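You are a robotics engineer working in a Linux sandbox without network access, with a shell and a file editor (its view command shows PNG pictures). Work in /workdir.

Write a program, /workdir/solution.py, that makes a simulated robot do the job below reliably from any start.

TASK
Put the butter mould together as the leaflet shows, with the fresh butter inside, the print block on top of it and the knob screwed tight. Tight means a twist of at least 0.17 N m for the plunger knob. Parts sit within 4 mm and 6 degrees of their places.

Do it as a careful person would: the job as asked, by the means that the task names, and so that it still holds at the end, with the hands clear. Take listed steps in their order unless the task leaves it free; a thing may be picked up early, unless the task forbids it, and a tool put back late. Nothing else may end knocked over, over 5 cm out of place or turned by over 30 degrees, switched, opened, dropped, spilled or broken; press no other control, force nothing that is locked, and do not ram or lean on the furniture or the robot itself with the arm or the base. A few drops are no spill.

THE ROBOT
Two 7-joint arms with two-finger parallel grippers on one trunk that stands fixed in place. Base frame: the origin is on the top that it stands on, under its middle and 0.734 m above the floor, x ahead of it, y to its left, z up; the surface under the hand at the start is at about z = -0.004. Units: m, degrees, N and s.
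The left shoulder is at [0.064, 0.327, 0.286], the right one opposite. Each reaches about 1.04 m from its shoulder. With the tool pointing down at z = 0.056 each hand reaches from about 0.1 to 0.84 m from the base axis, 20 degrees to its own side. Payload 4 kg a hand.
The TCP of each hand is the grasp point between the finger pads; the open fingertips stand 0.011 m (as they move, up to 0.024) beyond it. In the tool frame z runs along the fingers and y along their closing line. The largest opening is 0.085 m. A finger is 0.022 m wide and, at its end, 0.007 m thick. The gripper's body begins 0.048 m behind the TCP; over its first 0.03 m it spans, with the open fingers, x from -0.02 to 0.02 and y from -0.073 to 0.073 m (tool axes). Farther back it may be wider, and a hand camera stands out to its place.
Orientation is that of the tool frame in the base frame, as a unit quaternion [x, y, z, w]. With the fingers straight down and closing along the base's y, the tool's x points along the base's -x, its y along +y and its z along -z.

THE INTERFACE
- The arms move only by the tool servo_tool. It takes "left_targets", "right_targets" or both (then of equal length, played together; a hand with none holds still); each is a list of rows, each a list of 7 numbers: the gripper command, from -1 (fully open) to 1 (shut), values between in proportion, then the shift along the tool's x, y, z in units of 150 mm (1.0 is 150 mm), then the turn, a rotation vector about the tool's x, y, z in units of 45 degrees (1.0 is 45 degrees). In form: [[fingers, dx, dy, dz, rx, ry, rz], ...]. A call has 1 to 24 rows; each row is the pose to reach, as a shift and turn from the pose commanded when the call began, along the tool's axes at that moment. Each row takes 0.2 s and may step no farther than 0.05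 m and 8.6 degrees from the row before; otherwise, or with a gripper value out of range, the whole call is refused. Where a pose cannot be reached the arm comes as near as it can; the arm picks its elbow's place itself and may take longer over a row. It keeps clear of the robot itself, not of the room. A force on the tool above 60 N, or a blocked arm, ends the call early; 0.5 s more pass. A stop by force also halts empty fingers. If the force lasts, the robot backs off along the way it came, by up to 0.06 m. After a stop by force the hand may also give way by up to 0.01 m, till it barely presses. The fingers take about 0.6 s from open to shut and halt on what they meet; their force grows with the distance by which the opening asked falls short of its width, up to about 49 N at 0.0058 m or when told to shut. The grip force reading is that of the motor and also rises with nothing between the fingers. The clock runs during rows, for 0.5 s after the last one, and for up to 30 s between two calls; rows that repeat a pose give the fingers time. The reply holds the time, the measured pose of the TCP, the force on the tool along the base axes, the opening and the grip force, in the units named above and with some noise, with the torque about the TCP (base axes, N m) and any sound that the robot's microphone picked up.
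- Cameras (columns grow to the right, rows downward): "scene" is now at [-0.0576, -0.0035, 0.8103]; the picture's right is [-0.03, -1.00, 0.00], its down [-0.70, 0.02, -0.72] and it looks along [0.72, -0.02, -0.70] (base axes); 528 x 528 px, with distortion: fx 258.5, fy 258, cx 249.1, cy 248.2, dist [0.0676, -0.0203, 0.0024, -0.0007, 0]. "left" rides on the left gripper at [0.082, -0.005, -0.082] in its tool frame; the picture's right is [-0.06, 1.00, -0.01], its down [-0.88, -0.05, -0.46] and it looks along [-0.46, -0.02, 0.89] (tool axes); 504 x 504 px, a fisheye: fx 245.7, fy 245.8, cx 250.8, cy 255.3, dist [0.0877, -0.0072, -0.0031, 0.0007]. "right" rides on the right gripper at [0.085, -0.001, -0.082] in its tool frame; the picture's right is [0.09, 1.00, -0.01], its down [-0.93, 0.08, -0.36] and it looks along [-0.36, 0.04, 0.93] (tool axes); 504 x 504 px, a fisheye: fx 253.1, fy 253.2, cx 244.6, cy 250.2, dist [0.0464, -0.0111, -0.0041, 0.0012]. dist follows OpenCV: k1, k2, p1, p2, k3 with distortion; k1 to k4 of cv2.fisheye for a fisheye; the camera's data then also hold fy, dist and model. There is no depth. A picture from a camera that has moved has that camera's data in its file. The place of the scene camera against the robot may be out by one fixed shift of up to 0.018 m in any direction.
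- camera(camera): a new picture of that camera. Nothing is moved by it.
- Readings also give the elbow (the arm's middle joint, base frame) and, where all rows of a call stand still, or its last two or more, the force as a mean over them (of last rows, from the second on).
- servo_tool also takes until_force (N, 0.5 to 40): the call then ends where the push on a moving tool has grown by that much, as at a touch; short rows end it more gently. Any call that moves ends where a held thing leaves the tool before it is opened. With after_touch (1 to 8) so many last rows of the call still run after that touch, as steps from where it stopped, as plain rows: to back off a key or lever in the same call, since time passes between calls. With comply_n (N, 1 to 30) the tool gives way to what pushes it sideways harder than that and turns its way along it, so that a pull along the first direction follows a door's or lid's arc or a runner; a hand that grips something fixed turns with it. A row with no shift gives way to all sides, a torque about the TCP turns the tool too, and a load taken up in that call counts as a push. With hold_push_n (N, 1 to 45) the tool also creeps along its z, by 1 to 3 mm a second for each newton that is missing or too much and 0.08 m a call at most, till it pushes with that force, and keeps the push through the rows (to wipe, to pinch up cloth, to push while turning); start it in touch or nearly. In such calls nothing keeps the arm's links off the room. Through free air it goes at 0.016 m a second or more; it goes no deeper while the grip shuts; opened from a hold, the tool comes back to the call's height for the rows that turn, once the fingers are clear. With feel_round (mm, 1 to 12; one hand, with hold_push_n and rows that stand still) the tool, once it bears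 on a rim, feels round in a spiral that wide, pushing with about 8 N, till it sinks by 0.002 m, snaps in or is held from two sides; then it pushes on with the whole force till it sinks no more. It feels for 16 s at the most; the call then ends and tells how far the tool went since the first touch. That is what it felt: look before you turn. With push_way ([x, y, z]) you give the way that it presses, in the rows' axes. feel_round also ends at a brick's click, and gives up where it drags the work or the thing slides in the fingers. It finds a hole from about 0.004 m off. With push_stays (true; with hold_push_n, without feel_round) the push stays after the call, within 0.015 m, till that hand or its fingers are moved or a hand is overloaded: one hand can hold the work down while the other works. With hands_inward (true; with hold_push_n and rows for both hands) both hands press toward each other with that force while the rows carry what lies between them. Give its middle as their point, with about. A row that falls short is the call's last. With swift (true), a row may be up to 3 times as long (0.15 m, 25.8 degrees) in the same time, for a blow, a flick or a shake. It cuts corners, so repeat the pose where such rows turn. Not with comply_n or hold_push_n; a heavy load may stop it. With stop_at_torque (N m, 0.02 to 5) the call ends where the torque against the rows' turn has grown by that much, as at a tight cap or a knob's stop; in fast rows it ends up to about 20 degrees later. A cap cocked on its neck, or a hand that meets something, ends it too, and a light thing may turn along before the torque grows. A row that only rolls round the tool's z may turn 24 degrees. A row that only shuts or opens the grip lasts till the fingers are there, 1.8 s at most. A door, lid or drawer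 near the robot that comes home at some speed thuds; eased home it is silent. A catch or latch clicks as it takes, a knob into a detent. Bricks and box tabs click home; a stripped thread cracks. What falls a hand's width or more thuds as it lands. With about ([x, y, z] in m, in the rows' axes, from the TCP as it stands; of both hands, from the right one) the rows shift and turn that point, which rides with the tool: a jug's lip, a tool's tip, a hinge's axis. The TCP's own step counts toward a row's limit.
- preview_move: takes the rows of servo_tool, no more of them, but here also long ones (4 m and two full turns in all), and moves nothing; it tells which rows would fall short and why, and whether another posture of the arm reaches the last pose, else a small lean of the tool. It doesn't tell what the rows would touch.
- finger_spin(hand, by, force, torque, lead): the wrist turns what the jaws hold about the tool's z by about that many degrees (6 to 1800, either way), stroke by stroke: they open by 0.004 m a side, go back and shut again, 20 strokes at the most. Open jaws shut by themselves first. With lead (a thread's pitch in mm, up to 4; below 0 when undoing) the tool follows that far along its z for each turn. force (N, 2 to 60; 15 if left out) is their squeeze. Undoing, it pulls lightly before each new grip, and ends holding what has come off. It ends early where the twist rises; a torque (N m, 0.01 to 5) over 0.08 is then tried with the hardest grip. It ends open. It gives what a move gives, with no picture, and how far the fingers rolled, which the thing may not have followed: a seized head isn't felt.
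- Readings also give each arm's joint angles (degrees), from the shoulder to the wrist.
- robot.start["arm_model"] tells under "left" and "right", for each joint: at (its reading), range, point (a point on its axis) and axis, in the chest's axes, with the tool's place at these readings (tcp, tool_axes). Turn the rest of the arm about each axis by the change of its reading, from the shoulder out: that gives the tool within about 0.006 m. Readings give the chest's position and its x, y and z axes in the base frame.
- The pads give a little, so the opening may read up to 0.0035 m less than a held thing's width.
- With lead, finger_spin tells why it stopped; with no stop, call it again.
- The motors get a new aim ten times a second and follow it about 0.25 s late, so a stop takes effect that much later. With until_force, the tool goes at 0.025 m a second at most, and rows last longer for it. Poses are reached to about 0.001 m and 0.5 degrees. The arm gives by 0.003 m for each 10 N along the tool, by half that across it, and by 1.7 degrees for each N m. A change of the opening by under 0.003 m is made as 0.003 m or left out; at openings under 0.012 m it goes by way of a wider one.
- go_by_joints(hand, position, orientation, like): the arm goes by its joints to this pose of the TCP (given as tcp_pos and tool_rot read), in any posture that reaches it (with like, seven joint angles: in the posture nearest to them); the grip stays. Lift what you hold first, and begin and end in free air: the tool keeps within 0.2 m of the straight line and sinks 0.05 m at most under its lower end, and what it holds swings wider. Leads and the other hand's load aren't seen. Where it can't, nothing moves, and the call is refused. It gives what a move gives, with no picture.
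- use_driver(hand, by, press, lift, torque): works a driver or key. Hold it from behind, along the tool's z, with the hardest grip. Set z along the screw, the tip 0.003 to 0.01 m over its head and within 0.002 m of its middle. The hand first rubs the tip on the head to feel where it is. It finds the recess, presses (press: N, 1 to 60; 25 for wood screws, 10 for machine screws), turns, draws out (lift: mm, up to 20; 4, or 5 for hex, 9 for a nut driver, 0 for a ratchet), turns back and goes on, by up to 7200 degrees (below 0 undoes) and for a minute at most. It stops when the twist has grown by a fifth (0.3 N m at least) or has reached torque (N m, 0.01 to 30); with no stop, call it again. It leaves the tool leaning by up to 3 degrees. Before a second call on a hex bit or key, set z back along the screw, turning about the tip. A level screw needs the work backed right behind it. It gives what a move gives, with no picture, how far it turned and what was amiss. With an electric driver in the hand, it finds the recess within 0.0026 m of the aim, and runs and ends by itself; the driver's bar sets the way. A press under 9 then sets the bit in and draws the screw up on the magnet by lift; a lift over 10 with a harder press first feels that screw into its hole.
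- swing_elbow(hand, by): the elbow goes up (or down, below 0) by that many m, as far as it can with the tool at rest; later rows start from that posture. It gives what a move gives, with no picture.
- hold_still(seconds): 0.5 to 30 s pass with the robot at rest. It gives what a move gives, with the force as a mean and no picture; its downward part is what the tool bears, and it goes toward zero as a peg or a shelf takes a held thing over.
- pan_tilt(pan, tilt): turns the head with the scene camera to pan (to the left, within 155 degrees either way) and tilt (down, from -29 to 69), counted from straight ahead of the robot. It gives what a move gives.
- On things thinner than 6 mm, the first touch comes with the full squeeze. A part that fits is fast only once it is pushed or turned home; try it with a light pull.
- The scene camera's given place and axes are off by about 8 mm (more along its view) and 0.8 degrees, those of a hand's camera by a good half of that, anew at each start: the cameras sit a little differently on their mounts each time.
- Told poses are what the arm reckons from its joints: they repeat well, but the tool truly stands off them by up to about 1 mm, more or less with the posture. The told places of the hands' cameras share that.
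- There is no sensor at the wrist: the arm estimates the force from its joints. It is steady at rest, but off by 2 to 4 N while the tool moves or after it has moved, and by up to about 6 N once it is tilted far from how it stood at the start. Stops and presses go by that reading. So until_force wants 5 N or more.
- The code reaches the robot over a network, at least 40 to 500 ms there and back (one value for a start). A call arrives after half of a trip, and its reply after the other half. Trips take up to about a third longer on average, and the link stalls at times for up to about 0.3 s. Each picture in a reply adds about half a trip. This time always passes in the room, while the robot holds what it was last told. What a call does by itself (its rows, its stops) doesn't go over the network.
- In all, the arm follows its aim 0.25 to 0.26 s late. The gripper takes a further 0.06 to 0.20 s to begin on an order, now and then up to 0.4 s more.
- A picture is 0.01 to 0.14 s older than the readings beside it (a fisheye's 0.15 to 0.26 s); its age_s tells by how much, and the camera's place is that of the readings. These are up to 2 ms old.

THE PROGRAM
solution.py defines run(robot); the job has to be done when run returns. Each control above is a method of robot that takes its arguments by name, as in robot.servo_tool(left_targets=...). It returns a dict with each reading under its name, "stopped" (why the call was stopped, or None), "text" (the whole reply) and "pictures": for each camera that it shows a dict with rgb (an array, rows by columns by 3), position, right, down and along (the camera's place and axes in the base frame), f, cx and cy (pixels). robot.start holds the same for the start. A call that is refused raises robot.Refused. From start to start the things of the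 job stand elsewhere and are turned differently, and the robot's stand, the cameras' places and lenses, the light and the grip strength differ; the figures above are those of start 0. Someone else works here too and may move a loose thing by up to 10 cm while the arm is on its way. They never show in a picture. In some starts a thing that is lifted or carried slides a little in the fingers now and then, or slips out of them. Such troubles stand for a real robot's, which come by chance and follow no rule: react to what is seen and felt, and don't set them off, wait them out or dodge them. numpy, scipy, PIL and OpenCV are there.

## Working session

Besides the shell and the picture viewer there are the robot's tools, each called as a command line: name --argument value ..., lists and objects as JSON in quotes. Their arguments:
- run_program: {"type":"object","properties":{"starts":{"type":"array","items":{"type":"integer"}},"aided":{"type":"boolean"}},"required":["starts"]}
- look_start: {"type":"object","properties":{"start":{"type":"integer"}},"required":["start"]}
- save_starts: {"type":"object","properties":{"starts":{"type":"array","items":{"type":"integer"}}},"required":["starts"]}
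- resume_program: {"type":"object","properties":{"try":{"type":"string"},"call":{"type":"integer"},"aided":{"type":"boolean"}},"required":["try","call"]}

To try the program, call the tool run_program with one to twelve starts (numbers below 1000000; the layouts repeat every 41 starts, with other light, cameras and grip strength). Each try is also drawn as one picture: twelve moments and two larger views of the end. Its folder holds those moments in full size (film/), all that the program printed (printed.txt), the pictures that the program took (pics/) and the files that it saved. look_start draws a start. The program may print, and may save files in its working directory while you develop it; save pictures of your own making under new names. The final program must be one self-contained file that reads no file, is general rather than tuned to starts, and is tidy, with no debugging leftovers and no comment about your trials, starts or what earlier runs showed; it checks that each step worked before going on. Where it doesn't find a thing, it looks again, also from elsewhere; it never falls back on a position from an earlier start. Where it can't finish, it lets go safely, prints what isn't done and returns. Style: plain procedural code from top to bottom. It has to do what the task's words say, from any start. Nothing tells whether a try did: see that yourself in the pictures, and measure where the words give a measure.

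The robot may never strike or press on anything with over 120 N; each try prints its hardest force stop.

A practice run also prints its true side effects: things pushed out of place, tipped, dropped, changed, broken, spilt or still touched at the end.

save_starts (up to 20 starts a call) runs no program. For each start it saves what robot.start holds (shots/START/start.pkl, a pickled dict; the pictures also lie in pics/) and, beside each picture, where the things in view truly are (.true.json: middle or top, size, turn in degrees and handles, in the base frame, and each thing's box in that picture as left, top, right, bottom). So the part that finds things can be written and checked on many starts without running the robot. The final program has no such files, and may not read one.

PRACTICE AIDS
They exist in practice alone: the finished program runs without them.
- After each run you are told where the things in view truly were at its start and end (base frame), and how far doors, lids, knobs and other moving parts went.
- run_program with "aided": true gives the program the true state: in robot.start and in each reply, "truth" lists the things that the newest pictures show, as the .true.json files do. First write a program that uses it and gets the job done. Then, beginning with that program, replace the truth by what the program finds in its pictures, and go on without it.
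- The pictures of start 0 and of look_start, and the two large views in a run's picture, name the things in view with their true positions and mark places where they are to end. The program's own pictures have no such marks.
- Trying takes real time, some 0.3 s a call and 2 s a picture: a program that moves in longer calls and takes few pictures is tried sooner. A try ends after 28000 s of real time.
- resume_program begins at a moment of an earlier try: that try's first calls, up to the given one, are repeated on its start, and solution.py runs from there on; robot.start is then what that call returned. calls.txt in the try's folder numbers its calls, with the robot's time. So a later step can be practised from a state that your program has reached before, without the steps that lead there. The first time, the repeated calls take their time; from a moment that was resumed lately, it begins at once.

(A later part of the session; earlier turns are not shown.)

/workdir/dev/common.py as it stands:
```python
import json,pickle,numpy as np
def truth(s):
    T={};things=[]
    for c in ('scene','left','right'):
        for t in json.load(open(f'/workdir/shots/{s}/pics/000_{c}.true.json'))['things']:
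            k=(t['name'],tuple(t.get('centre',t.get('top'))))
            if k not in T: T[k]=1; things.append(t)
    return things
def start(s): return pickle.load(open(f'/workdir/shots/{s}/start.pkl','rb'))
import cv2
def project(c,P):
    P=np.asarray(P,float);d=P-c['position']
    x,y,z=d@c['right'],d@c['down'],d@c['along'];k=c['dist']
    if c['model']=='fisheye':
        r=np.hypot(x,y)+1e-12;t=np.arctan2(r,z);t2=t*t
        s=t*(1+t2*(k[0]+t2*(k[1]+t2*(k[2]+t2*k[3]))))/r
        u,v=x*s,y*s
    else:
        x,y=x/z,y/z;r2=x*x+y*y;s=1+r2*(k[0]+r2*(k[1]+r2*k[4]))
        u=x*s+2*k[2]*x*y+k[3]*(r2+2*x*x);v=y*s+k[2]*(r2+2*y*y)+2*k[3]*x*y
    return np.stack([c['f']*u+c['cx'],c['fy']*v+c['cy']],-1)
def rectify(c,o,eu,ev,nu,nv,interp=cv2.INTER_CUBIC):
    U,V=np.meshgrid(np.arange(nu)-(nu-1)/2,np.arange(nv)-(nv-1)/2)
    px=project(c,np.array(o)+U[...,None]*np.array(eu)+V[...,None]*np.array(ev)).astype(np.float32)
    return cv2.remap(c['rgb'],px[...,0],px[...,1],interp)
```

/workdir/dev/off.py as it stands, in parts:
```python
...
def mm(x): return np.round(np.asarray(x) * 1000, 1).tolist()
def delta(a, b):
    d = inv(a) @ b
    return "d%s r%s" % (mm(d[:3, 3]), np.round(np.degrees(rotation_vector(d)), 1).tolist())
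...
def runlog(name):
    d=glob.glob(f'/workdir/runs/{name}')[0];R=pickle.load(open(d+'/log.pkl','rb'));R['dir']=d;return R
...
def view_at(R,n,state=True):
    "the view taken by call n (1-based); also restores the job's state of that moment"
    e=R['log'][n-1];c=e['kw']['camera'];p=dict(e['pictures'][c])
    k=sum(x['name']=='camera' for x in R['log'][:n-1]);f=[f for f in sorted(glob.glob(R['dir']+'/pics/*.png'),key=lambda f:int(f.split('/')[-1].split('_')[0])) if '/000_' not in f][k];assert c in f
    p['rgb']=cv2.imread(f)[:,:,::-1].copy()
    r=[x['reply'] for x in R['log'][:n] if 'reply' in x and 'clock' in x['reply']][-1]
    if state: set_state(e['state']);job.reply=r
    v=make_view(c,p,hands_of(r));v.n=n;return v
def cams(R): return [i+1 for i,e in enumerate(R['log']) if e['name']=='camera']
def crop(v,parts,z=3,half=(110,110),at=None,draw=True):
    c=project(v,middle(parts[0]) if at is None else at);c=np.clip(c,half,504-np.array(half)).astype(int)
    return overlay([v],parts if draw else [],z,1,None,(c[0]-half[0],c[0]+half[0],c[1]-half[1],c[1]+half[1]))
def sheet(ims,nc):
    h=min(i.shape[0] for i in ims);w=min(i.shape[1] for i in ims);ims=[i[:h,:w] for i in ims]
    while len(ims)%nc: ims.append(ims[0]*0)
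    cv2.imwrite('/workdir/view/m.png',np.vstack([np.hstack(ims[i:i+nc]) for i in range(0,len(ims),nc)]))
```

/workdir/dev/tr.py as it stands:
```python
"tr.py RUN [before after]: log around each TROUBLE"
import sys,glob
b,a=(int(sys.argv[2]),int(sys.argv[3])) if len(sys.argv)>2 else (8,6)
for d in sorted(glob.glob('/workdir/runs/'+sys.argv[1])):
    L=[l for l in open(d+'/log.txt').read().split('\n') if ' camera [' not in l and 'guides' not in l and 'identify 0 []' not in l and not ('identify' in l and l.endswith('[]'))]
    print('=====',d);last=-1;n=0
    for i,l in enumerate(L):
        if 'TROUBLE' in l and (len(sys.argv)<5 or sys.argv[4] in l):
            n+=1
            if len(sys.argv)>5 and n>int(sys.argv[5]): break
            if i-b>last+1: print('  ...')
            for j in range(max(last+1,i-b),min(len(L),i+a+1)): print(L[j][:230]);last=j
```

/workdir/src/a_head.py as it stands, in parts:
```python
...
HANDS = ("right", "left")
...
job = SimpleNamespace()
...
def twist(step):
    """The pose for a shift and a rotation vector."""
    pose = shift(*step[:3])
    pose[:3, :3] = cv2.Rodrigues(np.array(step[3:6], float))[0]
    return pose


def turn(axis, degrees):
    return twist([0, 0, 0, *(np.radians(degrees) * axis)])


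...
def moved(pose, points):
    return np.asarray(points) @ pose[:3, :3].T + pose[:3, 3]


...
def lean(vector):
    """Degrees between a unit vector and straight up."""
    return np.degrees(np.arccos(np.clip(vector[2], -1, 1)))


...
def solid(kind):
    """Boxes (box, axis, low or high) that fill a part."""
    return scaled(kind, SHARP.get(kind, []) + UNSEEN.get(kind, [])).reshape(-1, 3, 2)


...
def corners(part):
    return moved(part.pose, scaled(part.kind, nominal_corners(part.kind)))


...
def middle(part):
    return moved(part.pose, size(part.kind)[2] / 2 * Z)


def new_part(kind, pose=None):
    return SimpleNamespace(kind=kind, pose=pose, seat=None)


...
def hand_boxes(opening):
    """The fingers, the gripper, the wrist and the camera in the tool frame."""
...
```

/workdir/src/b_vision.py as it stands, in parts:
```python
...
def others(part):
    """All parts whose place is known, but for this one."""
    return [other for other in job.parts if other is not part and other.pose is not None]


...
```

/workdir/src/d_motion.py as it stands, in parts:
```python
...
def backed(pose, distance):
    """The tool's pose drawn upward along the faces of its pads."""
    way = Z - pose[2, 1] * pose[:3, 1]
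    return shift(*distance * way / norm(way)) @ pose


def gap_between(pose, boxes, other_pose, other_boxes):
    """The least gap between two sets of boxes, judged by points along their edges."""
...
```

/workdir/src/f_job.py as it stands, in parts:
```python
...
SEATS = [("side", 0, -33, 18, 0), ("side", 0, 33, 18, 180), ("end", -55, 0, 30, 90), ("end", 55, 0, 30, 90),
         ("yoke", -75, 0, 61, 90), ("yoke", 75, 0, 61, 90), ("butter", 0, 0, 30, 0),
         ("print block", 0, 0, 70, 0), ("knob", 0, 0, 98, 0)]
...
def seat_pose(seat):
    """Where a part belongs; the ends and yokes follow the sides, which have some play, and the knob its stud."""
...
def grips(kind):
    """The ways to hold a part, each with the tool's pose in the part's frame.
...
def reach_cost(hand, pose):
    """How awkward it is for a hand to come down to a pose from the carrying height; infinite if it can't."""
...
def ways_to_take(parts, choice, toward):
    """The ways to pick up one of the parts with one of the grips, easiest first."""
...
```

View /workdir/runs/030_start18/film.png

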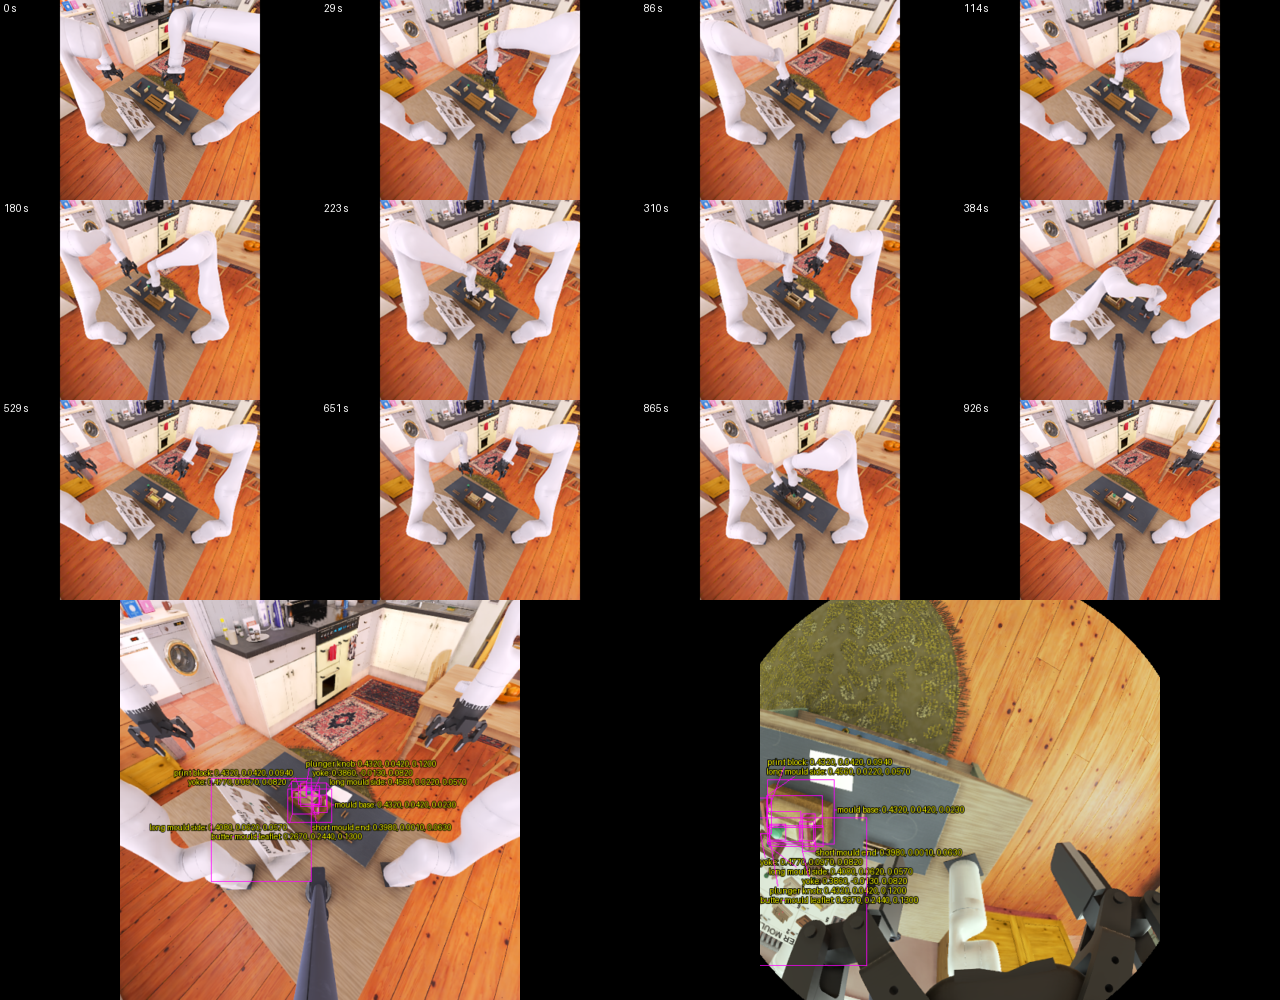

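run_program --starts '[63,64,65,66,70,71,72,73,74,76,77,78]' --aided true

```text
start 63: the program ran to its end; ended at 907 s after 446 calls; force stops 0; side effects: none; picture: runs/031_start63/film.png
truly, at the start (base frame, m): mould base middle [0.422, 0.039, 0.021], turned 51.0 degrees; long mould side middle [0.231, -0.137, 0.038], turned 51.0 degrees; short mould end middle [0.35, -0.148, 0.033], turned 51.0 degrees; yoke middle [0.35, -0.252, 0.021], turned 110.0 degrees; long mould side middle [0.554, 0.262, 0.038], turned 51.0 degrees; short mould end middle [0.574, 0.137, 0.033], turned -134.0 degrees; yoke middle [0.752, 0.179, 0.021], turned -137.0 degrees; block of fresh butter middle [0.474, -0.149, 0.026], turned 75.0 degrees; print block middle [0.591, -0.075, 0.026], turned -13.0 degrees; plunger knob middle [0.653, 0.125, 0.025], turned -42.0 degrees; black work board middle [0.466, 0.003, 0.007], turned 51.0 degrees; butter mould leaflet middle [0.24, 0.217, 0.128], turned 48.0 degrees
truly, at the end (base frame, m): mould base middle [0.423, 0.038, 0.021], turned 51.0 degrees; long mould side middle [0.447, 0.018, 0.055], turned 51.0 degrees; short mould end middle [0.39, -0.003, 0.061], turned 50.0 degrees; yoke middle [0.378, -0.017, 0.08], turned 51.0 degrees; long mould side middle [0.399, 0.058, 0.055], turned -129.0 degrees; short mould end middle [0.456, 0.079, 0.061], turned -130.0 degrees; yoke middle [0.468, 0.093, 0.08], turned -129.0 degrees; print block middle [0.423, 0.038, 0.092], turned 51.0 degrees; plunger knob middle [0.423, 0.038, 0.118], turned -133.0 degrees; butter mould leaflet middle [0.24, 0.217, 0.128], turned 48.0 degrees
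The mould is together and the knob is tight.
cpu 57 calls 446

start 64: the program ran to its end; ended at 1568 s after 705 calls; force stops 0; side effects: none; picture: runs/031_start64/film.png
truly, at the start (base frame, m): mould base middle [0.452, 0.057, 0.024], turned 93.0 degrees; long mould side middle [0.427, -0.215, 0.042], turned 93.0 degrees; short mould end middle [0.528, -0.139, 0.036], turned -87.0 degrees; yoke middle [0.511, -0.236, 0.024], turned 27.0 degrees; long mould side middle [0.397, 0.323, 0.042], turned 93.0 degrees; short mould end middle [0.505, 0.26, 0.036], turned -87.0 degrees; yoke middle [0.47, 0.399, 0.024], turned 162.0 degrees; block of fresh butter middle [0.65, -0.141, 0.029], turned 8.0 degrees; print block middle [0.676, 0.073, 0.029], turned -28.0 degrees; plunger knob middle [0.63, 0.275, 0.027], turned -89.0 degrees; butter mould leaflet middle [0.199, 0.057, 0.13], turned 94.0 degrees; black work board middle [0.511, 0.06, 0.009], turned 93.0 degrees
truly, at the end (base frame, m): mould base middle [0.452, 0.057, 0.024], turned 93.0 degrees; long mould side middle [0.484, 0.059, 0.06], turned 93.0 degrees; short mould end middle [0.454, 0.003, 0.066], turned -87.0 degrees; yoke middle [0.456, -0.018, 0.086], turned 93.0 degrees; long mould side middle [0.419, 0.055, 0.06], turned -87.0 degrees; short mould end middle [0.448, 0.112, 0.066], turned -87.0 degrees; yoke middle [0.477, 0.188, 0.016], turned -106.0 degrees; block of fresh butter middle [0.65, -0.141, 0.029], turned 8.0 degrees; print block middle [0.676, 0.073, 0.029], turned -28.0 degrees; plunger knob middle [0.63, 0.275, 0.027], turned -89.0 degrees
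Setback: the side slipped out of the fingers.
Setback: the yoke slipped out of the fingers.
Setback: no hand can take the yoke.
Setback: no hand can take the yoke.
Setback: no hand can take the yoke.
Setback: no hand can take the yoke.
Setback: no hand can take the yoke.
Setback: no hand can take the yoke.
Setback: no hand can take the yoke.
Setback: no hand can take the yoke.
Setback: no hand can take the yoke.
Not done: yoke not in its place, butter not in its place, print block not in its place, knob not in its place, knob not tight.
cpu 192 calls 705

start 65: the program ran to its end; ended at 901 s after 441 calls; force stops 0; side effects: none; picture: runs/031_start65/film.png
truly, at the start (base frame, m): mould base middle [0.438, 0.036, 0.024], turned 43.0 degrees; long mould side middle [0.226, -0.108, 0.041], turned 43.0 degrees; short mould end middle [0.341, -0.136, 0.036], turned 43.0 degrees; yoke middle [0.411, -0.239, 0.024], turned -29.0 degrees; long mould side middle [0.599, 0.235, 0.041], turned 43.0 degrees; short mould end middle [0.617, 0.118, 0.036], turned -137.0 degrees; yoke middle [0.748, 0.114, 0.024], turned 174.0 degrees; block of fresh butter middle [0.529, -0.137, 0.029], turned 38.0 degrees; print block middle [0.634, -0.027, 0.029], turned -159.0 degrees; plunger knob middle [0.686, 0.102, 0.028], turned 47.0 degrees; butter mould leaflet middle [0.232, 0.2, 0.132], turned 36.0 degrees; black work board middle [0.476, -0.006, 0.01], turned 43.0 degrees
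truly, at the end (base frame, m): mould base middle [0.439, 0.035, 0.024], turned 43.0 degrees; long mould side middle [0.46, 0.012, 0.058], turned 42.0 degrees; short mould end middle [0.4, 0.0, 0.064], turned -138.0 degrees; yoke middle [0.387, -0.012, 0.083], turned 43.0 degrees; long mould side middle [0.418, 0.058, 0.058], turned -138.0 degrees; short mould end middle [0.477, 0.07, 0.064], turned -138.0 degrees; yoke middle [0.491, 0.083, 0.083], turned -137.0 degrees; print block middle [0.438, 0.034, 0.095], turned -138.0 degrees; plunger knob middle [0.438, 0.034, 0.12], turned 154.0 degrees
The mould is together and the knob is tight.
cpu 58 calls 441

start 66: the program ran to its end; ended at 875 s after 403 calls; force stops 0; side effects: none; picture: runs/031_start66/film.png
truly, at the start (base frame, m): mould base middle [0.396, 0.017, 0.022], turned 46.0 degrees; long mould side middle [0.191, -0.142, 0.039], turned 46.0 degrees; short mould end middle [0.309, -0.163, 0.033], turned 46.0 degrees; yoke middle [0.23, -0.269, 0.022], turned 107.0 degrees; long mould side middle [0.546, 0.229, 0.039], turned 46.0 degrees; short mould end middle [0.572, 0.112, 0.033], turned -134.0 degrees; yoke middle [0.647, 0.197, 0.022], turned -113.0 degrees; block of fresh butter middle [0.58, -0.059, 0.026], turned -115.0 degrees; print block middle [0.41, -0.238, 0.026], turned -1.0 degrees; plunger knob middle [0.724, 0.11, 0.025], turned 136.0 degrees; butter mould leaflet middle [0.231, 0.225, 0.129], turned 57.0 degrees; black work board middle [0.437, -0.022, 0.007], turned 46.0 degrees
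truly, at the end (base frame, m): mould base middle [0.397, 0.017, 0.022], turned 46.0 degrees; long mould side middle [0.375, 0.039, 0.056], turned -134.0 degrees; short mould end middle [0.361, -0.022, 0.062], turned 46.0 degrees; yoke middle [0.446, 0.068, 0.081], turned -134.0 degrees; long mould side middle [0.419, -0.005, 0.056], turned 46.0 degrees; short mould end middle [0.433, 0.055, 0.062], turned -135.0 degrees; yoke middle [0.347, -0.035, 0.081], turned -134.0 degrees; print block middle [0.396, 0.016, 0.093], turned 46.0 degrees; plunger knob middle [0.396, 0.016, 0.118], turned 96.0 degrees; butter mould leaflet middle [0.231, 0.225, 0.129], turned 57.0 degrees
The mould is together and the knob is tight.
cpu 34 calls 403

start 70: the program ran to its end; ended at 928 s after 434 calls; force stops 0; side effects: none; picture: runs/031_start70/film.png
truly, at the start (base frame, m): mould base middle [0.418, 0.052, 0.02], turned 51.0 degrees; long mould side middle [0.219, -0.13, 0.038], turned 51.0 degrees; short mould end middle [0.343, -0.142, 0.032], turned 51.0 degrees; yoke middle [0.304, -0.189, 0.02], turned -94.0 degrees; long mould side middle [0.557, 0.285, 0.038], turned 51.0 degrees; short mould end middle [0.594, 0.166, 0.032], turned -129.0 degrees; yoke middle [0.73, 0.232, 0.02], turned -44.0 degrees; block of fresh butter middle [0.42, -0.219, 0.025], turned 146.0 degrees; print block middle [0.68, 0.043, 0.025], turned -145.0 degrees; plunger knob middle [0.511, 0.308, 0.023], turned -137.0 degrees; black work board middle [0.465, 0.015, 0.005], turned 51.0 degrees; butter mould leaflet middle [0.234, 0.233, 0.126], turned 48.0 degrees
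truly, at the end (base frame, m): mould base middle [0.42, 0.052, 0.02], turned 50.0 degrees; long mould side middle [0.445, 0.03, 0.056], turned 50.0 degrees; short mould end middle [0.385, 0.009, 0.062], turned 50.0 degrees; yoke middle [0.373, -0.006, 0.082], turned -130.0 degrees; long mould side middle [0.395, 0.073, 0.056], turned -130.0 degrees; short mould end middle [0.455, 0.094, 0.062], turned -130.0 degrees; yoke middle [0.468, 0.109, 0.082], turned -130.0 degrees; print block middle [0.42, 0.051, 0.094], turned -132.0 degrees; plunger knob middle [0.42, 0.051, 0.121], turned 10.0 degrees; butter mould leaflet middle [0.234, 0.233, 0.126], turned 48.0 degrees
Setback: the side slipped out of the fingers.
Setback: the yoke is not where it was.
The mould is together and the knob is tight.
cpu 54 calls 434

start 71: the program ran to its end; ended at 1079 s after 470 calls; force stops 0; side effects: none; picture: runs/031_start71/film.png
truly, at the start (base frame, m): mould base middle [0.448, 0.034, 0.019], turned 43.0 degrees; long mould side middle [0.222, -0.12, 0.037], turned 43.0 degrees; short mould end middle [0.345, -0.15, 0.031], turned 43.0 degrees; yoke middle [0.329, -0.279, 0.019], turned -74.0 degrees; long mould side middle [0.619, 0.246, 0.037], turned 43.0 degrees; short mould end middle [0.623, 0.111, 0.031], turned -140.0 degrees; yoke middle [0.748, 0.099, 0.019], turned -16.0 degrees; block of fresh butter middle [0.455, -0.209, 0.024], turned 16.0 degrees; print block middle [0.613, -0.043, 0.024], turned 2.0 degrees; plunger knob middle [0.662, 0.143, 0.023], turned -18.0 degrees; butter mould leaflet middle [0.28, 0.235, 0.125], turned 48.0 degrees; black work board middle [0.488, -0.01, 0.004], turned 43.0 degrees
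truly, at the end (base frame, m): mould base middle [0.45, 0.033, 0.019], turned 43.0 degrees; long mould side middle [0.472, 0.008, 0.055], turned 42.0 degrees; short mould end middle [0.409, -0.005, 0.061], turned -138.0 degrees; yoke middle [0.395, -0.017, 0.081], turned -138.0 degrees; long mould side middle [0.428, 0.057, 0.055], turned -138.0 degrees; short mould end middle [0.491, 0.07, 0.061], turned -138.0 degrees; yoke middle [0.505, 0.084, 0.081], turned 42.0 degrees; print block middle [0.45, 0.033, 0.094], turned 43.0 degrees; plunger knob middle [0.45, 0.033, 0.121], turned -160.0 degrees; butter mould leaflet middle [0.28, 0.235, 0.125], turned 48.0 degrees
Setback: the butter is not where it was.
The mould is together and the knob is tight.
cpu 53 calls 470

start 72: the program ran to its end; ended at 812 s after 408 calls; force stops 0; side effects: none; picture: runs/031_start72/film.png
truly, at the start (base frame, m): mould base middle [0.403, -0.051, 0.021], turned 85.0 degrees; long mould side middle [0.342, -0.298, 0.038], turned 85.0 degrees; short mould end middle [0.445, -0.243, 0.032], turned 85.0 degrees; yoke middle [0.577, -0.257, 0.021], turned 161.0 degrees; long mould side middle [0.389, 0.204, 0.038], turned 85.0 degrees; short mould end middle [0.481, 0.129, 0.032], turned -95.0 degrees; yoke middle [0.594, 0.187, 0.021], turned 130.0 degrees; block of fresh butter middle [0.533, -0.389, 0.026], turned -170.0 degrees; print block middle [0.615, -0.031, 0.026], turned 80.0 degrees; plunger knob middle [0.53, 0.185, 0.024], turned 27.0 degrees; black work board middle [0.458, -0.056, 0.007], turned 85.0 degrees; butter mould leaflet middle [0.157, 0.012, 0.128], turned 85.0 degrees
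truly, at the end (base frame, m): mould base middle [0.403, -0.052, 0.021], turned 84.0 degrees; long mould side middle [0.373, -0.049, 0.055], turned -96.0 degrees; short mould end middle [0.398, -0.104, 0.06], turned 84.0 degrees; yoke middle [0.396, -0.122, 0.079], turned 84.0 degrees; long mould side middle [0.434, -0.056, 0.055], turned 84.0 degrees; short mould end middle [0.409, 0.0, 0.06], turned -96.0 degrees; yoke middle [0.41, 0.018, 0.079], turned 84.0 degrees; print block middle [0.403, -0.053, 0.091], turned 83.0 degrees; plunger knob middle [0.403, -0.053, 0.116], turned -106.0 degrees
The mould is together and the knob is tight.
cpu 34 calls 408

start 73: the program ran to its end; ended at 916 s after 438 calls; force stops 0; side effects: none; picture: runs/031_start73/film.png
truly, at the start (base frame, m): mould base middle [0.421, 0.012, 0.017], turned 50.0 degrees; long mould side middle [0.224, -0.164, 0.034], turned 50.0 degrees; short mould end middle [0.346, -0.177, 0.028], turned 50.0 degrees; yoke middle [0.322, -0.302, 0.017], turned -180.0 degrees; long mould side middle [0.558, 0.238, 0.034], turned 50.0 degrees; short mould end middle [0.593, 0.121, 0.028], turned -130.0 degrees; yoke middle [0.718, 0.139, 0.017], turned 132.0 degrees; block of fresh butter middle [0.624, -0.07, 0.022], turned 95.0 degrees; print block middle [0.44, -0.272, 0.022], turned -148.0 degrees; plunger knob middle [0.636, 0.08, 0.02], turned 43.0 degrees; butter mould leaflet middle [0.223, 0.192, 0.123], turned 49.0 degrees; black work board middle [0.466, -0.025, 0.002], turned 50.0 degrees
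truly, at the end (base frame, m): mould base middle [0.422, 0.012, 0.017], turned 50.0 degrees; long mould side middle [0.398, 0.032, 0.052], turned -130.0 degrees; short mould end middle [0.387, -0.03, 0.058], turned 49.0 degrees; yoke middle [0.376, -0.044, 0.077], turned 50.0 degrees; long mould side middle [0.446, -0.009, 0.052], turned 50.0 degrees; short mould end middle [0.457, 0.053, 0.058], turned -131.0 degrees; yoke middle [0.469, 0.068, 0.077], turned 50.0 degrees; print block middle [0.422, 0.011, 0.089], turned -130.0 degrees; plunger knob middle [0.422, 0.011, 0.115], turned 52.0 degrees
The mould is together and the knob is tight.
cpu 56 calls 438

start 74: the program ran to its end; ended at 852 s after 438 calls; force stops 0; side effects: none; picture: runs/031_start74/film.png
truly, at the start (base frame, m): mould base middle [0.474, 0.053, 0.02], turned 93.0 degrees; long mould side middle [0.451, -0.199, 0.036], turned 93.0 degrees; short mould end middle [0.545, -0.129, 0.031], turned 93.0 degrees; yoke middle [0.545, -0.241, 0.02], turned -162.0 degrees; long mould side middle [0.395, 0.31, 0.036], turned 87.0 degrees; short mould end middle [0.524, 0.241, 0.031], turned -87.0 degrees; yoke middle [0.514, 0.374, 0.02], turned -112.0 degrees; block of fresh butter middle [0.643, -0.117, 0.024], turned -19.0 degrees; print block middle [0.644, 0.002, 0.024], turned -120.0 degrees; plunger knob middle [0.606, 0.304, 0.023], turned 22.0 degrees; black work board middle [0.53, 0.056, 0.006], turned 93.0 degrees; butter mould leaflet middle [0.205, 0.042, 0.127], turned 89.0 degrees
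truly, at the end (base frame, m): mould base middle [0.475, 0.052, 0.02], turned 93.0 degrees; long mould side middle [0.506, 0.054, 0.053], turned 93.0 degrees; short mould end middle [0.477, 0.001, 0.059], turned 93.0 degrees; yoke middle [0.479, -0.017, 0.077], turned -87.0 degrees; long mould side middle [0.444, 0.051, 0.053], turned -87.0 degrees; short mould end middle [0.473, 0.104, 0.059], turned -87.0 degrees; yoke middle [0.472, 0.121, 0.077], turned -87.0 degrees; print block middle [0.475, 0.052, 0.089], turned -89.0 degrees; plunger knob middle [0.475, 0.052, 0.114], turned 114.0 degrees
Setback: the side slipped out of the fingers.
The mould is together and the knob is tight.
cpu 46 calls 438

start 76: the program ran to its end; ended at 910 s after 414 calls; force stops 0; side effects: none; picture: runs/031_start76/film.png
truly, at the start (base frame, m): mould base middle [0.418, -0.033, 0.016], turned 83.0 degrees; long mould side middle [0.351, -0.282, 0.033], turned 83.0 degrees; short mould end middle [0.457, -0.228, 0.027], turned 83.0 degrees; yoke middle [0.528, -0.314, 0.016], turned 60.0 degrees; long mould side middle [0.41, 0.225, 0.033], turned 83.0 degrees; short mould end middle [0.501, 0.148, 0.027], turned 85.0 degrees; yoke middle [0.567, 0.206, 0.016], turned -22.0 degrees; block of fresh butter middle [0.62, -0.017, 0.021], turned -83.0 degrees; print block middle [0.584, -0.122, 0.021], turned 84.0 degrees; plunger knob middle [0.62, 0.162, 0.019], turned -101.0 degrees; butter mould leaflet middle [0.181, 0.048, 0.123], turned 83.0 degrees; black work board middle [0.474, -0.04, 0.002], turned 83.0 degrees
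truly, at the end (base frame, m): mould base middle [0.419, -0.034, 0.016], turned 83.0 degrees; long mould side middle [0.45, -0.038, 0.05], turned 83.0 degrees; short mould end middle [0.412, -0.086, 0.056], turned 83.0 degrees; yoke middle [0.41, -0.104, 0.075], turned 83.0 degrees; long mould side middle [0.388, -0.03, 0.05], turned -97.0 degrees; short mould end middle [0.425, 0.018, 0.056], turned 83.0 degrees; yoke middle [0.427, 0.036, 0.075], turned -97.0 degrees; print block middle [0.418, -0.035, 0.087], turned 84.0 degrees; plunger knob middle [0.418, -0.035, 0.112], turned 156.0 degrees
The mould is together and the knob is tight.
cpu 34 calls 414

start 77: the program ran to its end; ended at 877 s after 402 calls; force stops 0; side effects: none; picture: runs/031_start77/film.png
truly, at the start (base frame, m): mould base middle [0.406, 0.115, 0.023], turned 96.0 degrees; long mould side middle [0.394, -0.156, 0.041], turned 96.0 degrees; short mould end middle [0.492, -0.105, 0.035], turned 90.0 degrees; yoke middle [0.602, -0.187, 0.023], turned 152.0 degrees; long mould side middle [0.338, 0.377, 0.041], turned 96.0 degrees; short mould end middle [0.449, 0.319, 0.035], turned -84.0 degrees; yoke middle [0.458, 0.45, 0.023], turned -112.0 degrees; block of fresh butter middle [0.576, 0.21, 0.028], turned 65.0 degrees; print block middle [0.626, -0.051, 0.028], turned -147.0 degrees; plunger knob middle [0.39, 0.341, 0.026], turned 170.0 degrees; butter mould leaflet middle [0.168, 0.051, 0.129], turned 96.0 degrees; black work board middle [0.465, 0.121, 0.008], turned 96.0 degrees
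truly, at the end (base frame, m): mould base middle [0.406, 0.114, 0.023], turned 96.0 degrees; long mould side middle [0.439, 0.117, 0.059], turned 96.0 degrees; short mould end middle [0.412, 0.06, 0.065], turned 95.0 degrees; yoke middle [0.414, 0.04, 0.084], turned 96.0 degrees; long mould side middle [0.373, 0.111, 0.059], turned -84.0 degrees; short mould end middle [0.4, 0.169, 0.065], turned -85.0 degrees; yoke middle [0.399, 0.188, 0.084], turned -84.0 degrees; print block middle [0.406, 0.114, 0.097], turned -86.0 degrees; plunger knob middle [0.406, 0.114, 0.124], turned 169.0 degrees
The mould is together and the knob is tight.
cpu 34 calls 402

start 78: the program ran to its end; ended at 797 s after 405 calls; force stops 0; side effects: none; picture: runs/031_start78/film.png
truly, at the start (base frame, m): mould base middle [0.417, 0.081, 0.02], turned 49.0 degrees; long mould side middle [0.224, -0.084, 0.036], turned 49.0 degrees; short mould end middle [0.34, -0.099, 0.031], turned 49.0 degrees; yoke middle [0.305, -0.249, 0.02], turned -60.0 degrees; long mould side middle [0.554, 0.294, 0.036], turned 49.0 degrees; short mould end middle [0.584, 0.181, 0.031], turned -131.0 degrees; yoke middle [0.67, 0.177, 0.02], turned 8.0 degrees; block of fresh butter middle [0.577, 0.029, 0.024], turned -20.0 degrees; print block middle [0.412, -0.166, 0.024], turned -153.0 degrees; plunger knob middle [0.645, 0.097, 0.023], turned 133.0 degrees; butter mould leaflet middle [0.257, 0.283, 0.127], turned 58.0 degrees; black work board middle [0.459, 0.044, 0.006], turned 49.0 degrees
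truly, at the end (base frame, m): mould base middle [0.418, 0.08, 0.02], turned 49.0 degrees; long mould side middle [0.441, 0.06, 0.053], turned 49.0 degrees; short mould end middle [0.384, 0.041, 0.059], turned 48.0 degrees; yoke middle [0.372, 0.028, 0.077], turned -131.0 degrees; long mould side middle [0.396, 0.101, 0.053], turned -131.0 degrees; short mould end middle [0.452, 0.119, 0.059], turned -132.0 degrees; yoke middle [0.464, 0.132, 0.077], turned 49.0 degrees; print block middle [0.418, 0.081, 0.089], turned -130.0 degrees; plunger knob middle [0.418, 0.081, 0.114], turned -149.0 degrees; butter mould leaflet middle [0.257, 0.283, 0.127], turned 58.0 degrees
The mould is together and the knob is tight.
cpu 34 calls 405
```

```bash
cd /workdir; python3 dev/tr.py 031_start64 6 22 "yoke slipped" | grep -v go_by; for s in 63 65 73 71; do echo == $s; grep -v ' camera \[' runs/031_start$s/log.txt | grep -v "go_by\|servo" | grep -B4 -A6 -m1 "    seek" | cut -c1-330; done; cd dev; cat > t30.py <<'EOF'
from off import *
R=runlog('031_start64');C=cams(R);ims=[]
y=[p for p in R['end']['loose'] if p.kind=='yoke' and not p.seat][0]
print(delta(R['end']['base'].pose,y.pose))
for n in C[-6:]:
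    v=view_at(R,n);ims.append(crop(v,[y],2.4,(110,110)))
sheet(ims,3)
EOF
python3 t30.py
```

```text
===== /workdir/runs/031_start64
  ...
338 t655.7 servo l  p[469.5, 397.6, 53.7] F[-1.2, -1.0, -1.1] w17.2 g0.1
339 t656.7 servo l  p[469.5, 397.6, 53.7] F[-1.2, -1.1, -1.1] w14.0 g19.1
    grip yoke 14 14 19.1
340 t658.0 servo l  p[469.8, 397.6, 73.5] F[-1.0, -0.7, -1.5] w14.0 g19.1
341 t659.8 servo l  p[469.6, 397.8, 190.1] F[-1.7, 0.7, -2.3] w14.0 g19.0
    TROUBLE the yoke slipped out of the fingers
343 t663.0 servo l  p[464.6, 181.6, 189.5] F[-2.3, 0.8, -1.5] w20.4 g0.1
344 t664.4 servo l  p[464.6, 181.6, 189.5] F[-2.3, 0.8, -1.5] w84.8 g0.0
    seek yoke [463.9, 177.8, 160.4] 0.83[0.477 0.188 0.017] 0.67[0.477 0.173 0.017] 0.57[0.476 0.181 0.025]
    examine yoke [476.9, 188.3, 16.7] 0.77(91) 0.62(1) 0.63(88) 0.50(179)
    examine yoke [477.5, 173.3, 16.5] 0.63(88) 0.48(179) 0.77(91) 0.63(1)
    examine yoke [475.7, 181.2, 24.8] 0.49(179) 0.75(89) 0.63(1) 0.63(88)
    examined yoke 0.7736 [477.0, 188.7, 16.2] 91.46
    sits ('yoke', 75, 0, 61, 90) [29.8, 56.7, -69.3] d[-32.9, -70.0, -53.9] r[-91.5, 0.6, -0.9]
    TROUBLE no hand can take the yoke
367 t725.9 servo l  p[476.7, 178.3, 190.5] F[-1.2, -1.9, -2.7] w84.8 g0.1
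== 63
    identify 0.005703 []
    identify 0.01141 []
    identify 0.01141 []
    survey scale 0.9501 [('base', [421.8, 38.6, 21.4], (51.0), (0.91)), ('side', [230.7, -137.0, 38.5], (51.0), (0.63)), ('end', [350.3, -148.1, 32.8], (140.9), (0.83)), ('end', [574.4, 137.1, 32.8], (135.9), (0.82)), ('yoke', [349.0, -252.7, 21.4], (-160.1), (0.84)), ('yoke', [751.5, 178.6, 21.4], (133.0), (0.81)), ('butter', [
    seek side [466.4, 2.5, 7.1]
    seek side [674.3, 258.7, 7.1] 0.64[0.554 0.262 0.039] 0.64[0.554 0.262 0.04 ] 0.64[0.554 0.262 0.04 ]
    examine side [553.8, 261.8, 39.4] 0.80(0) 0.65(0) 0.42(179) 0.46(179)
    examined side 0.7969 [553.6, 261.5, 38.4] 0.1025
    sits ('side', 0, -33, 18, 0) [107.4, 242.7, -17.1] d[256.2, 69.2, -17.1] r[0.0, 0.0, -0.0]
    sits ('side', 0, 33, 18, 180) [156.2, 203.2, -17.1] d[-256.2, -6.5, -17.1] r[0.0, 0.0, 180.0]
    pick side right cost 0.53 [230.7, -137.0, 38.5] d[0.0, -0.0, 64.6] r[-180.0, 0.0, 0.0] 0.03445
== 65
    identify 0.005631 []
    identify 0.01126 []
    identify 0.01126 []
    survey scale 0.9383 [('base', [437.6, 36.2, 24.4], (42.7), (0.93)), ('side', [225.9, -108.2, 41.3], (42.7), (0.72)), ('end', [341.1, -136.1, 35.7], (132.7), (0.83)), ('end', [617.1, 118.7, 35.7], (132.7), (0.69)), ('yoke', [748.1, 114.8, 24.4], (83.5), (0.87)), ('yoke', [410.7, -238.9, 24.4], (60.5), (0.9)), ('butter', [529.
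    seek side [475.9, -4.8, 10.0]
    seek side [718.4, 219.0, 10.0] 0.70[0.599 0.236 0.042] 0.70[0.599 0.236 0.042] 0.70[0.599 0.236 0.042]
    examine side [598.6, 235.8, 41.6] 0.78(0) 0.64(0) 0.42(179) 0.46(179)
    examined side 0.7785 [598.6, 235.6, 41.5] 0.09387
    sits ('side', 0, -33, 18, 0) [140.0, 222.0, -16.9] d[253.5, 68.2, -16.9] r[0.0, 0.0, -0.0]
    sits ('side', 0, 33, 18, 180) [182.0, 176.5, -16.9] d[-253.5, -6.3, -16.9] r[0.0, 0.0, 180.0]
    pick side right cost 0.53 [225.9, -108.2, 41.3] d[0.0, -0.0, 64.1] r[-180.0, 0.0, 0.0] 0.03432
== 73
    identify 0.005831 []
    identify 0.01166 []
    identify 0.01166 []
    survey scale 0.9715 [('base', [421.0, 12.1, 17.6], (50.3), (0.92)), ('side', [224.2, -164.6, 35.1], (50.3), (0.6)), ('end', [345.9, -177.3, 29.3], (140.2), (0.73)), ('end', [593.3, 121.0, 29.3], (140.2), (0.66)), ('yoke', [717.5, 138.8, 17.6], (-137.8), (0.83)), ('yoke', [322.4, -303.2, 17.6], (90.3), (0.76)), ('butter', [62
    seek side [469.4, -25.4, 3.1]
    seek side [679.9, 228.8, 3.1] 0.62[0.558 0.238 0.036] 0.62[0.558 0.238 0.036] 0.49[0.558 0.238 0.036]
    examine side [557.7, 237.9, 35.5] 0.77(0) 0.66(0) 0.44(179) 0.48(179)
    examined side 0.7692 [557.7, 237.9, 35.4] 0.09163
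    sits ('side', 0, -33, 18, 0) [112.0, 246.3, -17.5] d[261.0, 71.0, -17.5] r[0.0, 0.0, -0.0]
    sits ('side', 0, 33, 18, 180) [161.3, 205.3, -17.5] d[-261.0, -6.9, -17.5] r[0.0, 0.0, 180.0]
    pick side left cost 0.63 [557.7, 237.9, 35.1] d[0.0, -0.0, 65.5] r[-180.0, 0.0, 0.0] 0.03469
== 71
    pick butter right cost 0.48 [454.5, -209.6, 28.1] d[-0.0, 0.0, 45.8] r[0.0, 180.0, 0.0] 0.0749
    track butter *0.82 d[-1.8, 0.1, 0.0] r[-0.0, -0.0, -0.1] | 0.82 
    track butter *0.06 d[-0.5, 1.5, 0.0] r[0.0, 0.0, 0.1] | 0.06 
    TROUBLE the butter is not where it was
    seek butter [456.3, -209.2, 28.1] 0.72[ 0.504 -0.164  0.029] 0.72[ 0.504 -0.164  0.029]
    examine butter [503.7, -163.6, 28.8] 0.63(0) 0.40(95)
    examined butter 0.6296 [503.7, -163.5, 28.3] 0.1003
    seek butter [488.1, -11.6, 7.6] 0.85[ 0.503 -0.164  0.028] 0.85[ 0.503 -0.164  0.028] 0.85[ 0.503 -0.164  0.028]
    examine butter [503.1, -163.6, 28.3] 0.70(0) 0.32(102)
    examined butter 0.6988 [503.6, -163.5, 28.7] 0.3576
    sits ('butter', 0, 0, 30, 0) [55.4, -196.0, -29.9] d[-91.9, -181.7, -30.0] r[0.0, -0.0, -26.8]
d[122.7, 178.7, -24.3] r[16.6, 0.6, 1.3]
```

View /workdir/view/m.png

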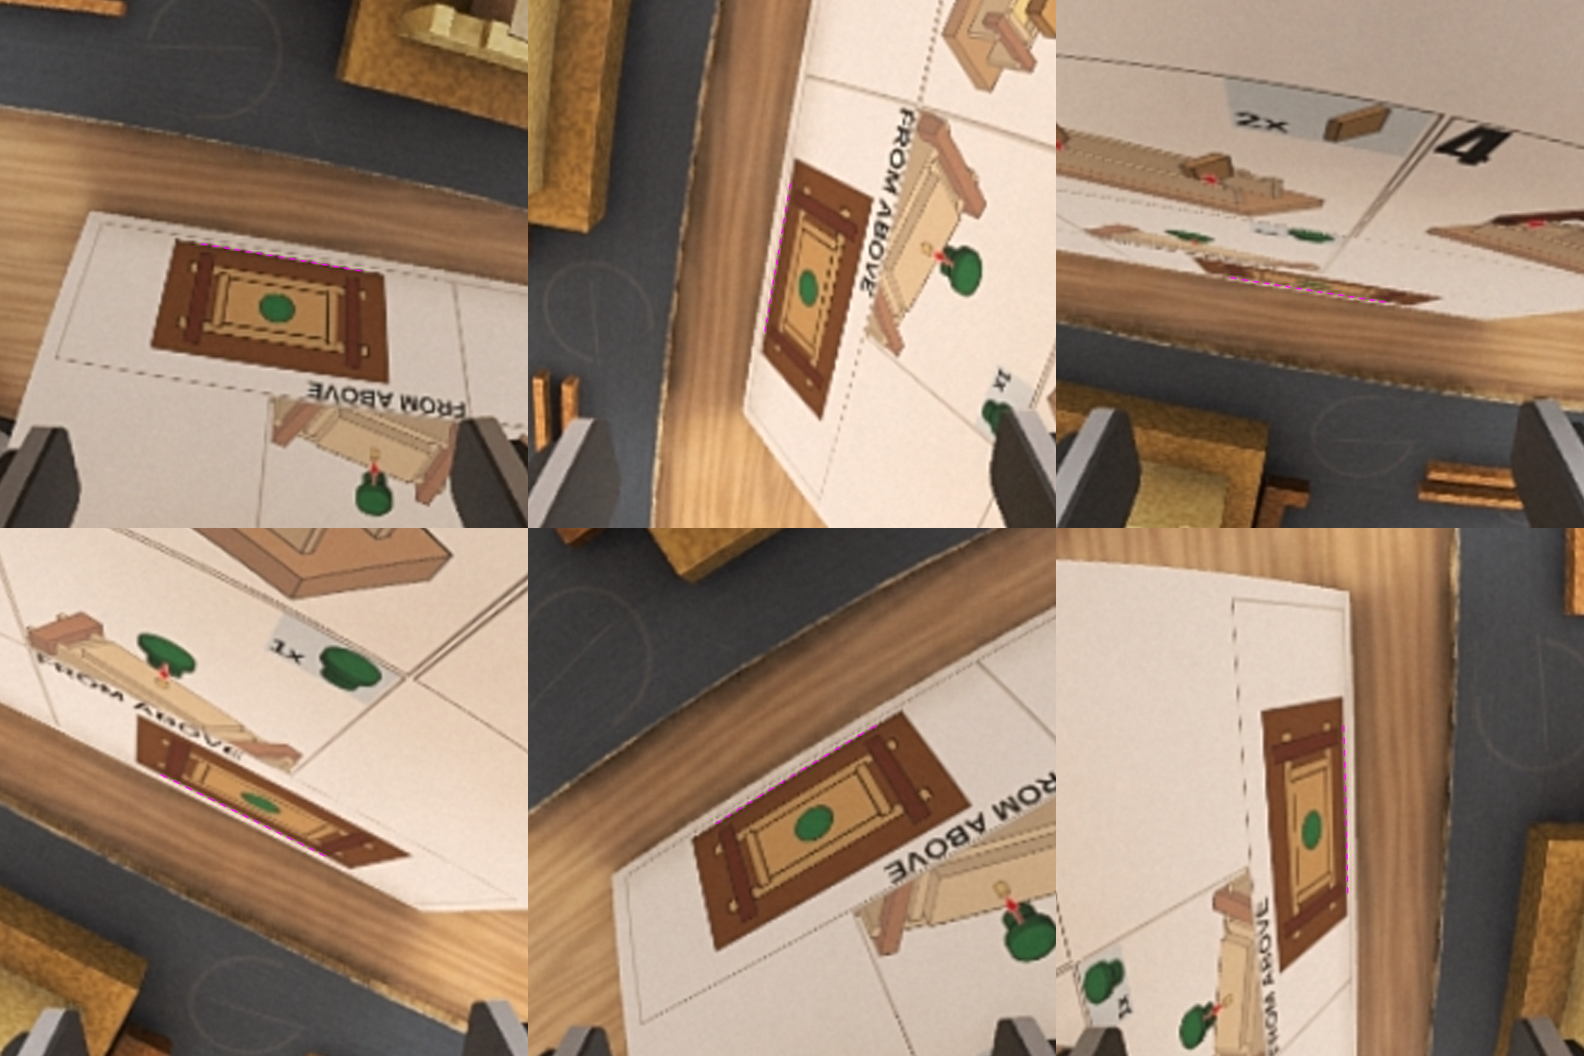

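```bash
cd /workdir; grep "examined yoke\|TROUBLE" runs/031_start64/log.txt | cut -c1-100 | tail -32
```

```text
    TROUBLE the side slipped out of the fingers
    TROUBLE the yoke slipped out of the fingers
    examined yoke 0.7736 [477.0, 188.7, 16.2] 91.46
    TROUBLE no hand can take the yoke
    examined yoke 0.7634 [476.9, 188.1, 16.8] 91.76
    TROUBLE no hand can take the yoke
    examined yoke 0.7792 [477.1, 188.1, 17.1] 86.51
    TROUBLE no hand can take the yoke
    examined yoke 0.7699 [476.8, 188.2, 16.8] 87.45
    TROUBLE no hand can take the yoke
    examined yoke 0.7589 [477.2, 188.3, 16.7] 91.91
    TROUBLE no hand can take the yoke
    examined yoke 0.7673 [477.2, 188.7, 16.5] 91.84
    examined yoke 0.5195 [269.8, 157.7, 27.5] 99.48
    examined yoke 0.4384 [405.1, 310.7, 26.8] 4.836
    examined yoke 0.7698 [477.1, 188.7, 16.6] 91.04
    examined yoke 0.242 [279.9, 169.1, 19.7] 16.46
    examined yoke 0.2333 [409.4, 289.9, 35.8] 12.2
    examined yoke 0.7797 [477.0, 188.7, 16.3] 91.33
    examined yoke 0.4824 [405.9, 321.5, 6.9] 34.65
    examined yoke 0.9994 [265.3, 169.2, 10.3] 106
    TROUBLE no hand can take the yoke
    examined yoke 0.9996 [265.1, 169.2, 9.2] 106.3
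    TROUBLE no hand can take the yoke
    examined yoke 0.9989 [265.3, 169.2, 8.9] 106.5
    TROUBLE no hand can take the yoke
    examined yoke 0.9981 [270.5, 169.6, -0.4] 16.56
    TROUBLE no hand can take the yoke
```

```bash
cd /workdir/dev; cat > t34.py <<'EOF'
from off import *
R=runlog('031_start64');C=cams(R);ims=[]
cs=[c for c in C if 357<c<367];V=[view_at(R,c) for c in cs]
y=[p for p in job.loose if p.kind=='yoke' and not p.seat][0]
g=new_part('yoke',seat_pose(SEATS[5])@twist([-.0329,-.07,-.0539,*np.radians([-91.5,.6,-.9])]))
if norm(middle(g)-(.477,.188,.016))>.01: g.pose=seat_pose(SEATS[5])@turn(Z,180)@twist([-.0329,-.07,-.0539,*np.radians([-91.5,.6,-.9])])
y.pose=g.pose;print(middle(y),job.scale,'on base',mm(moved(inv(job.base.pose),corners(y)).min(0)),mm(moved(inv(job.base.pose),corners(y)).max(0)),job.failed_grips)
W=list(islice(ways_to_take([y],grips('yoke'),middle(y)),30));print(len(W))
# best clearances
out=[]
for grip in grips('yoke'):
    pose=y.pose@grip.approach
    if min(reach_cost(h,pose) for h in HANDS)<np.inf:
        shut=hand_boxes(grip.width+.002)
        own=gap_between(y.pose@grip.pose,shut,y.pose,solid('yoke'))
        gs=sorted((gap_between(backed(pose,up),hand_boxes(grip.width+pl),p.pose,solid(p.kind)),p.kind,up,pl) for p in others(y) for up,pl in((0,.002),(0,.008),(.03,.008)))
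        out.append((round(gs[0][0]*1000,1),gs[0][1:],round(own*1000,1),round(grip.width*1000),round(grip.cost,1),round(lean(-pose[:3,2]))))
for o in sorted(out)[::-1][:12]: print(o)
sheet([crop(v,[y],1.6,(160,160)) for v in V],3)
EOF
python3 t34.py
```

```text
[0.48 0.19 0.02] 0.9994935250600462 on base [114.1, -85.8, -0.9] [145.0, 20.3, 14.2] []
0
(np.float64(-5.6), ('base', 0, 0.008), np.float64(-1.5), 15, 6.6, 36)
(np.float64(-5.6), ('base', 0, 0.008), np.float64(-1.5), 15, 6.6, 36)
(np.float64(-5.8), ('base', 0, 0.008), np.float64(-3.3), 15, 4.8, 2)
(np.float64(-5.8), ('base', 0, 0.008), np.float64(-3.3), 15, 4.8, 2)
(np.float64(-5.8), ('base', 0, 0.008), np.float64(-3.3), 15, 3.0, 2)
(np.float64(-5.8), ('base', 0, 0.008), np.float64(-3.3), 15, 3.0, 2)
(np.float64(-6.0), ('base', 0, 0.008), np.float64(1.0), 15, 4.4, 12)
(np.float64(-6.0), ('base', 0, 0.008), np.float64(1.0), 15, 4.4, 12)
(np.float64(-6.0), ('base', 0, 0.008), np.float64(1.0), 15, 3.8, 2)
(np.float64(-6.0), ('base', 0, 0.008), np.float64(1.0), 15, 3.8, 2)
(np.float64(-6.0), ('base', 0, 0.008), np.float64(1.0), 15, 2.6, 12)
(np.float64(-6.0), ('base', 0, 0.008), np.float64(1.0), 15, 2.6, 12)
```

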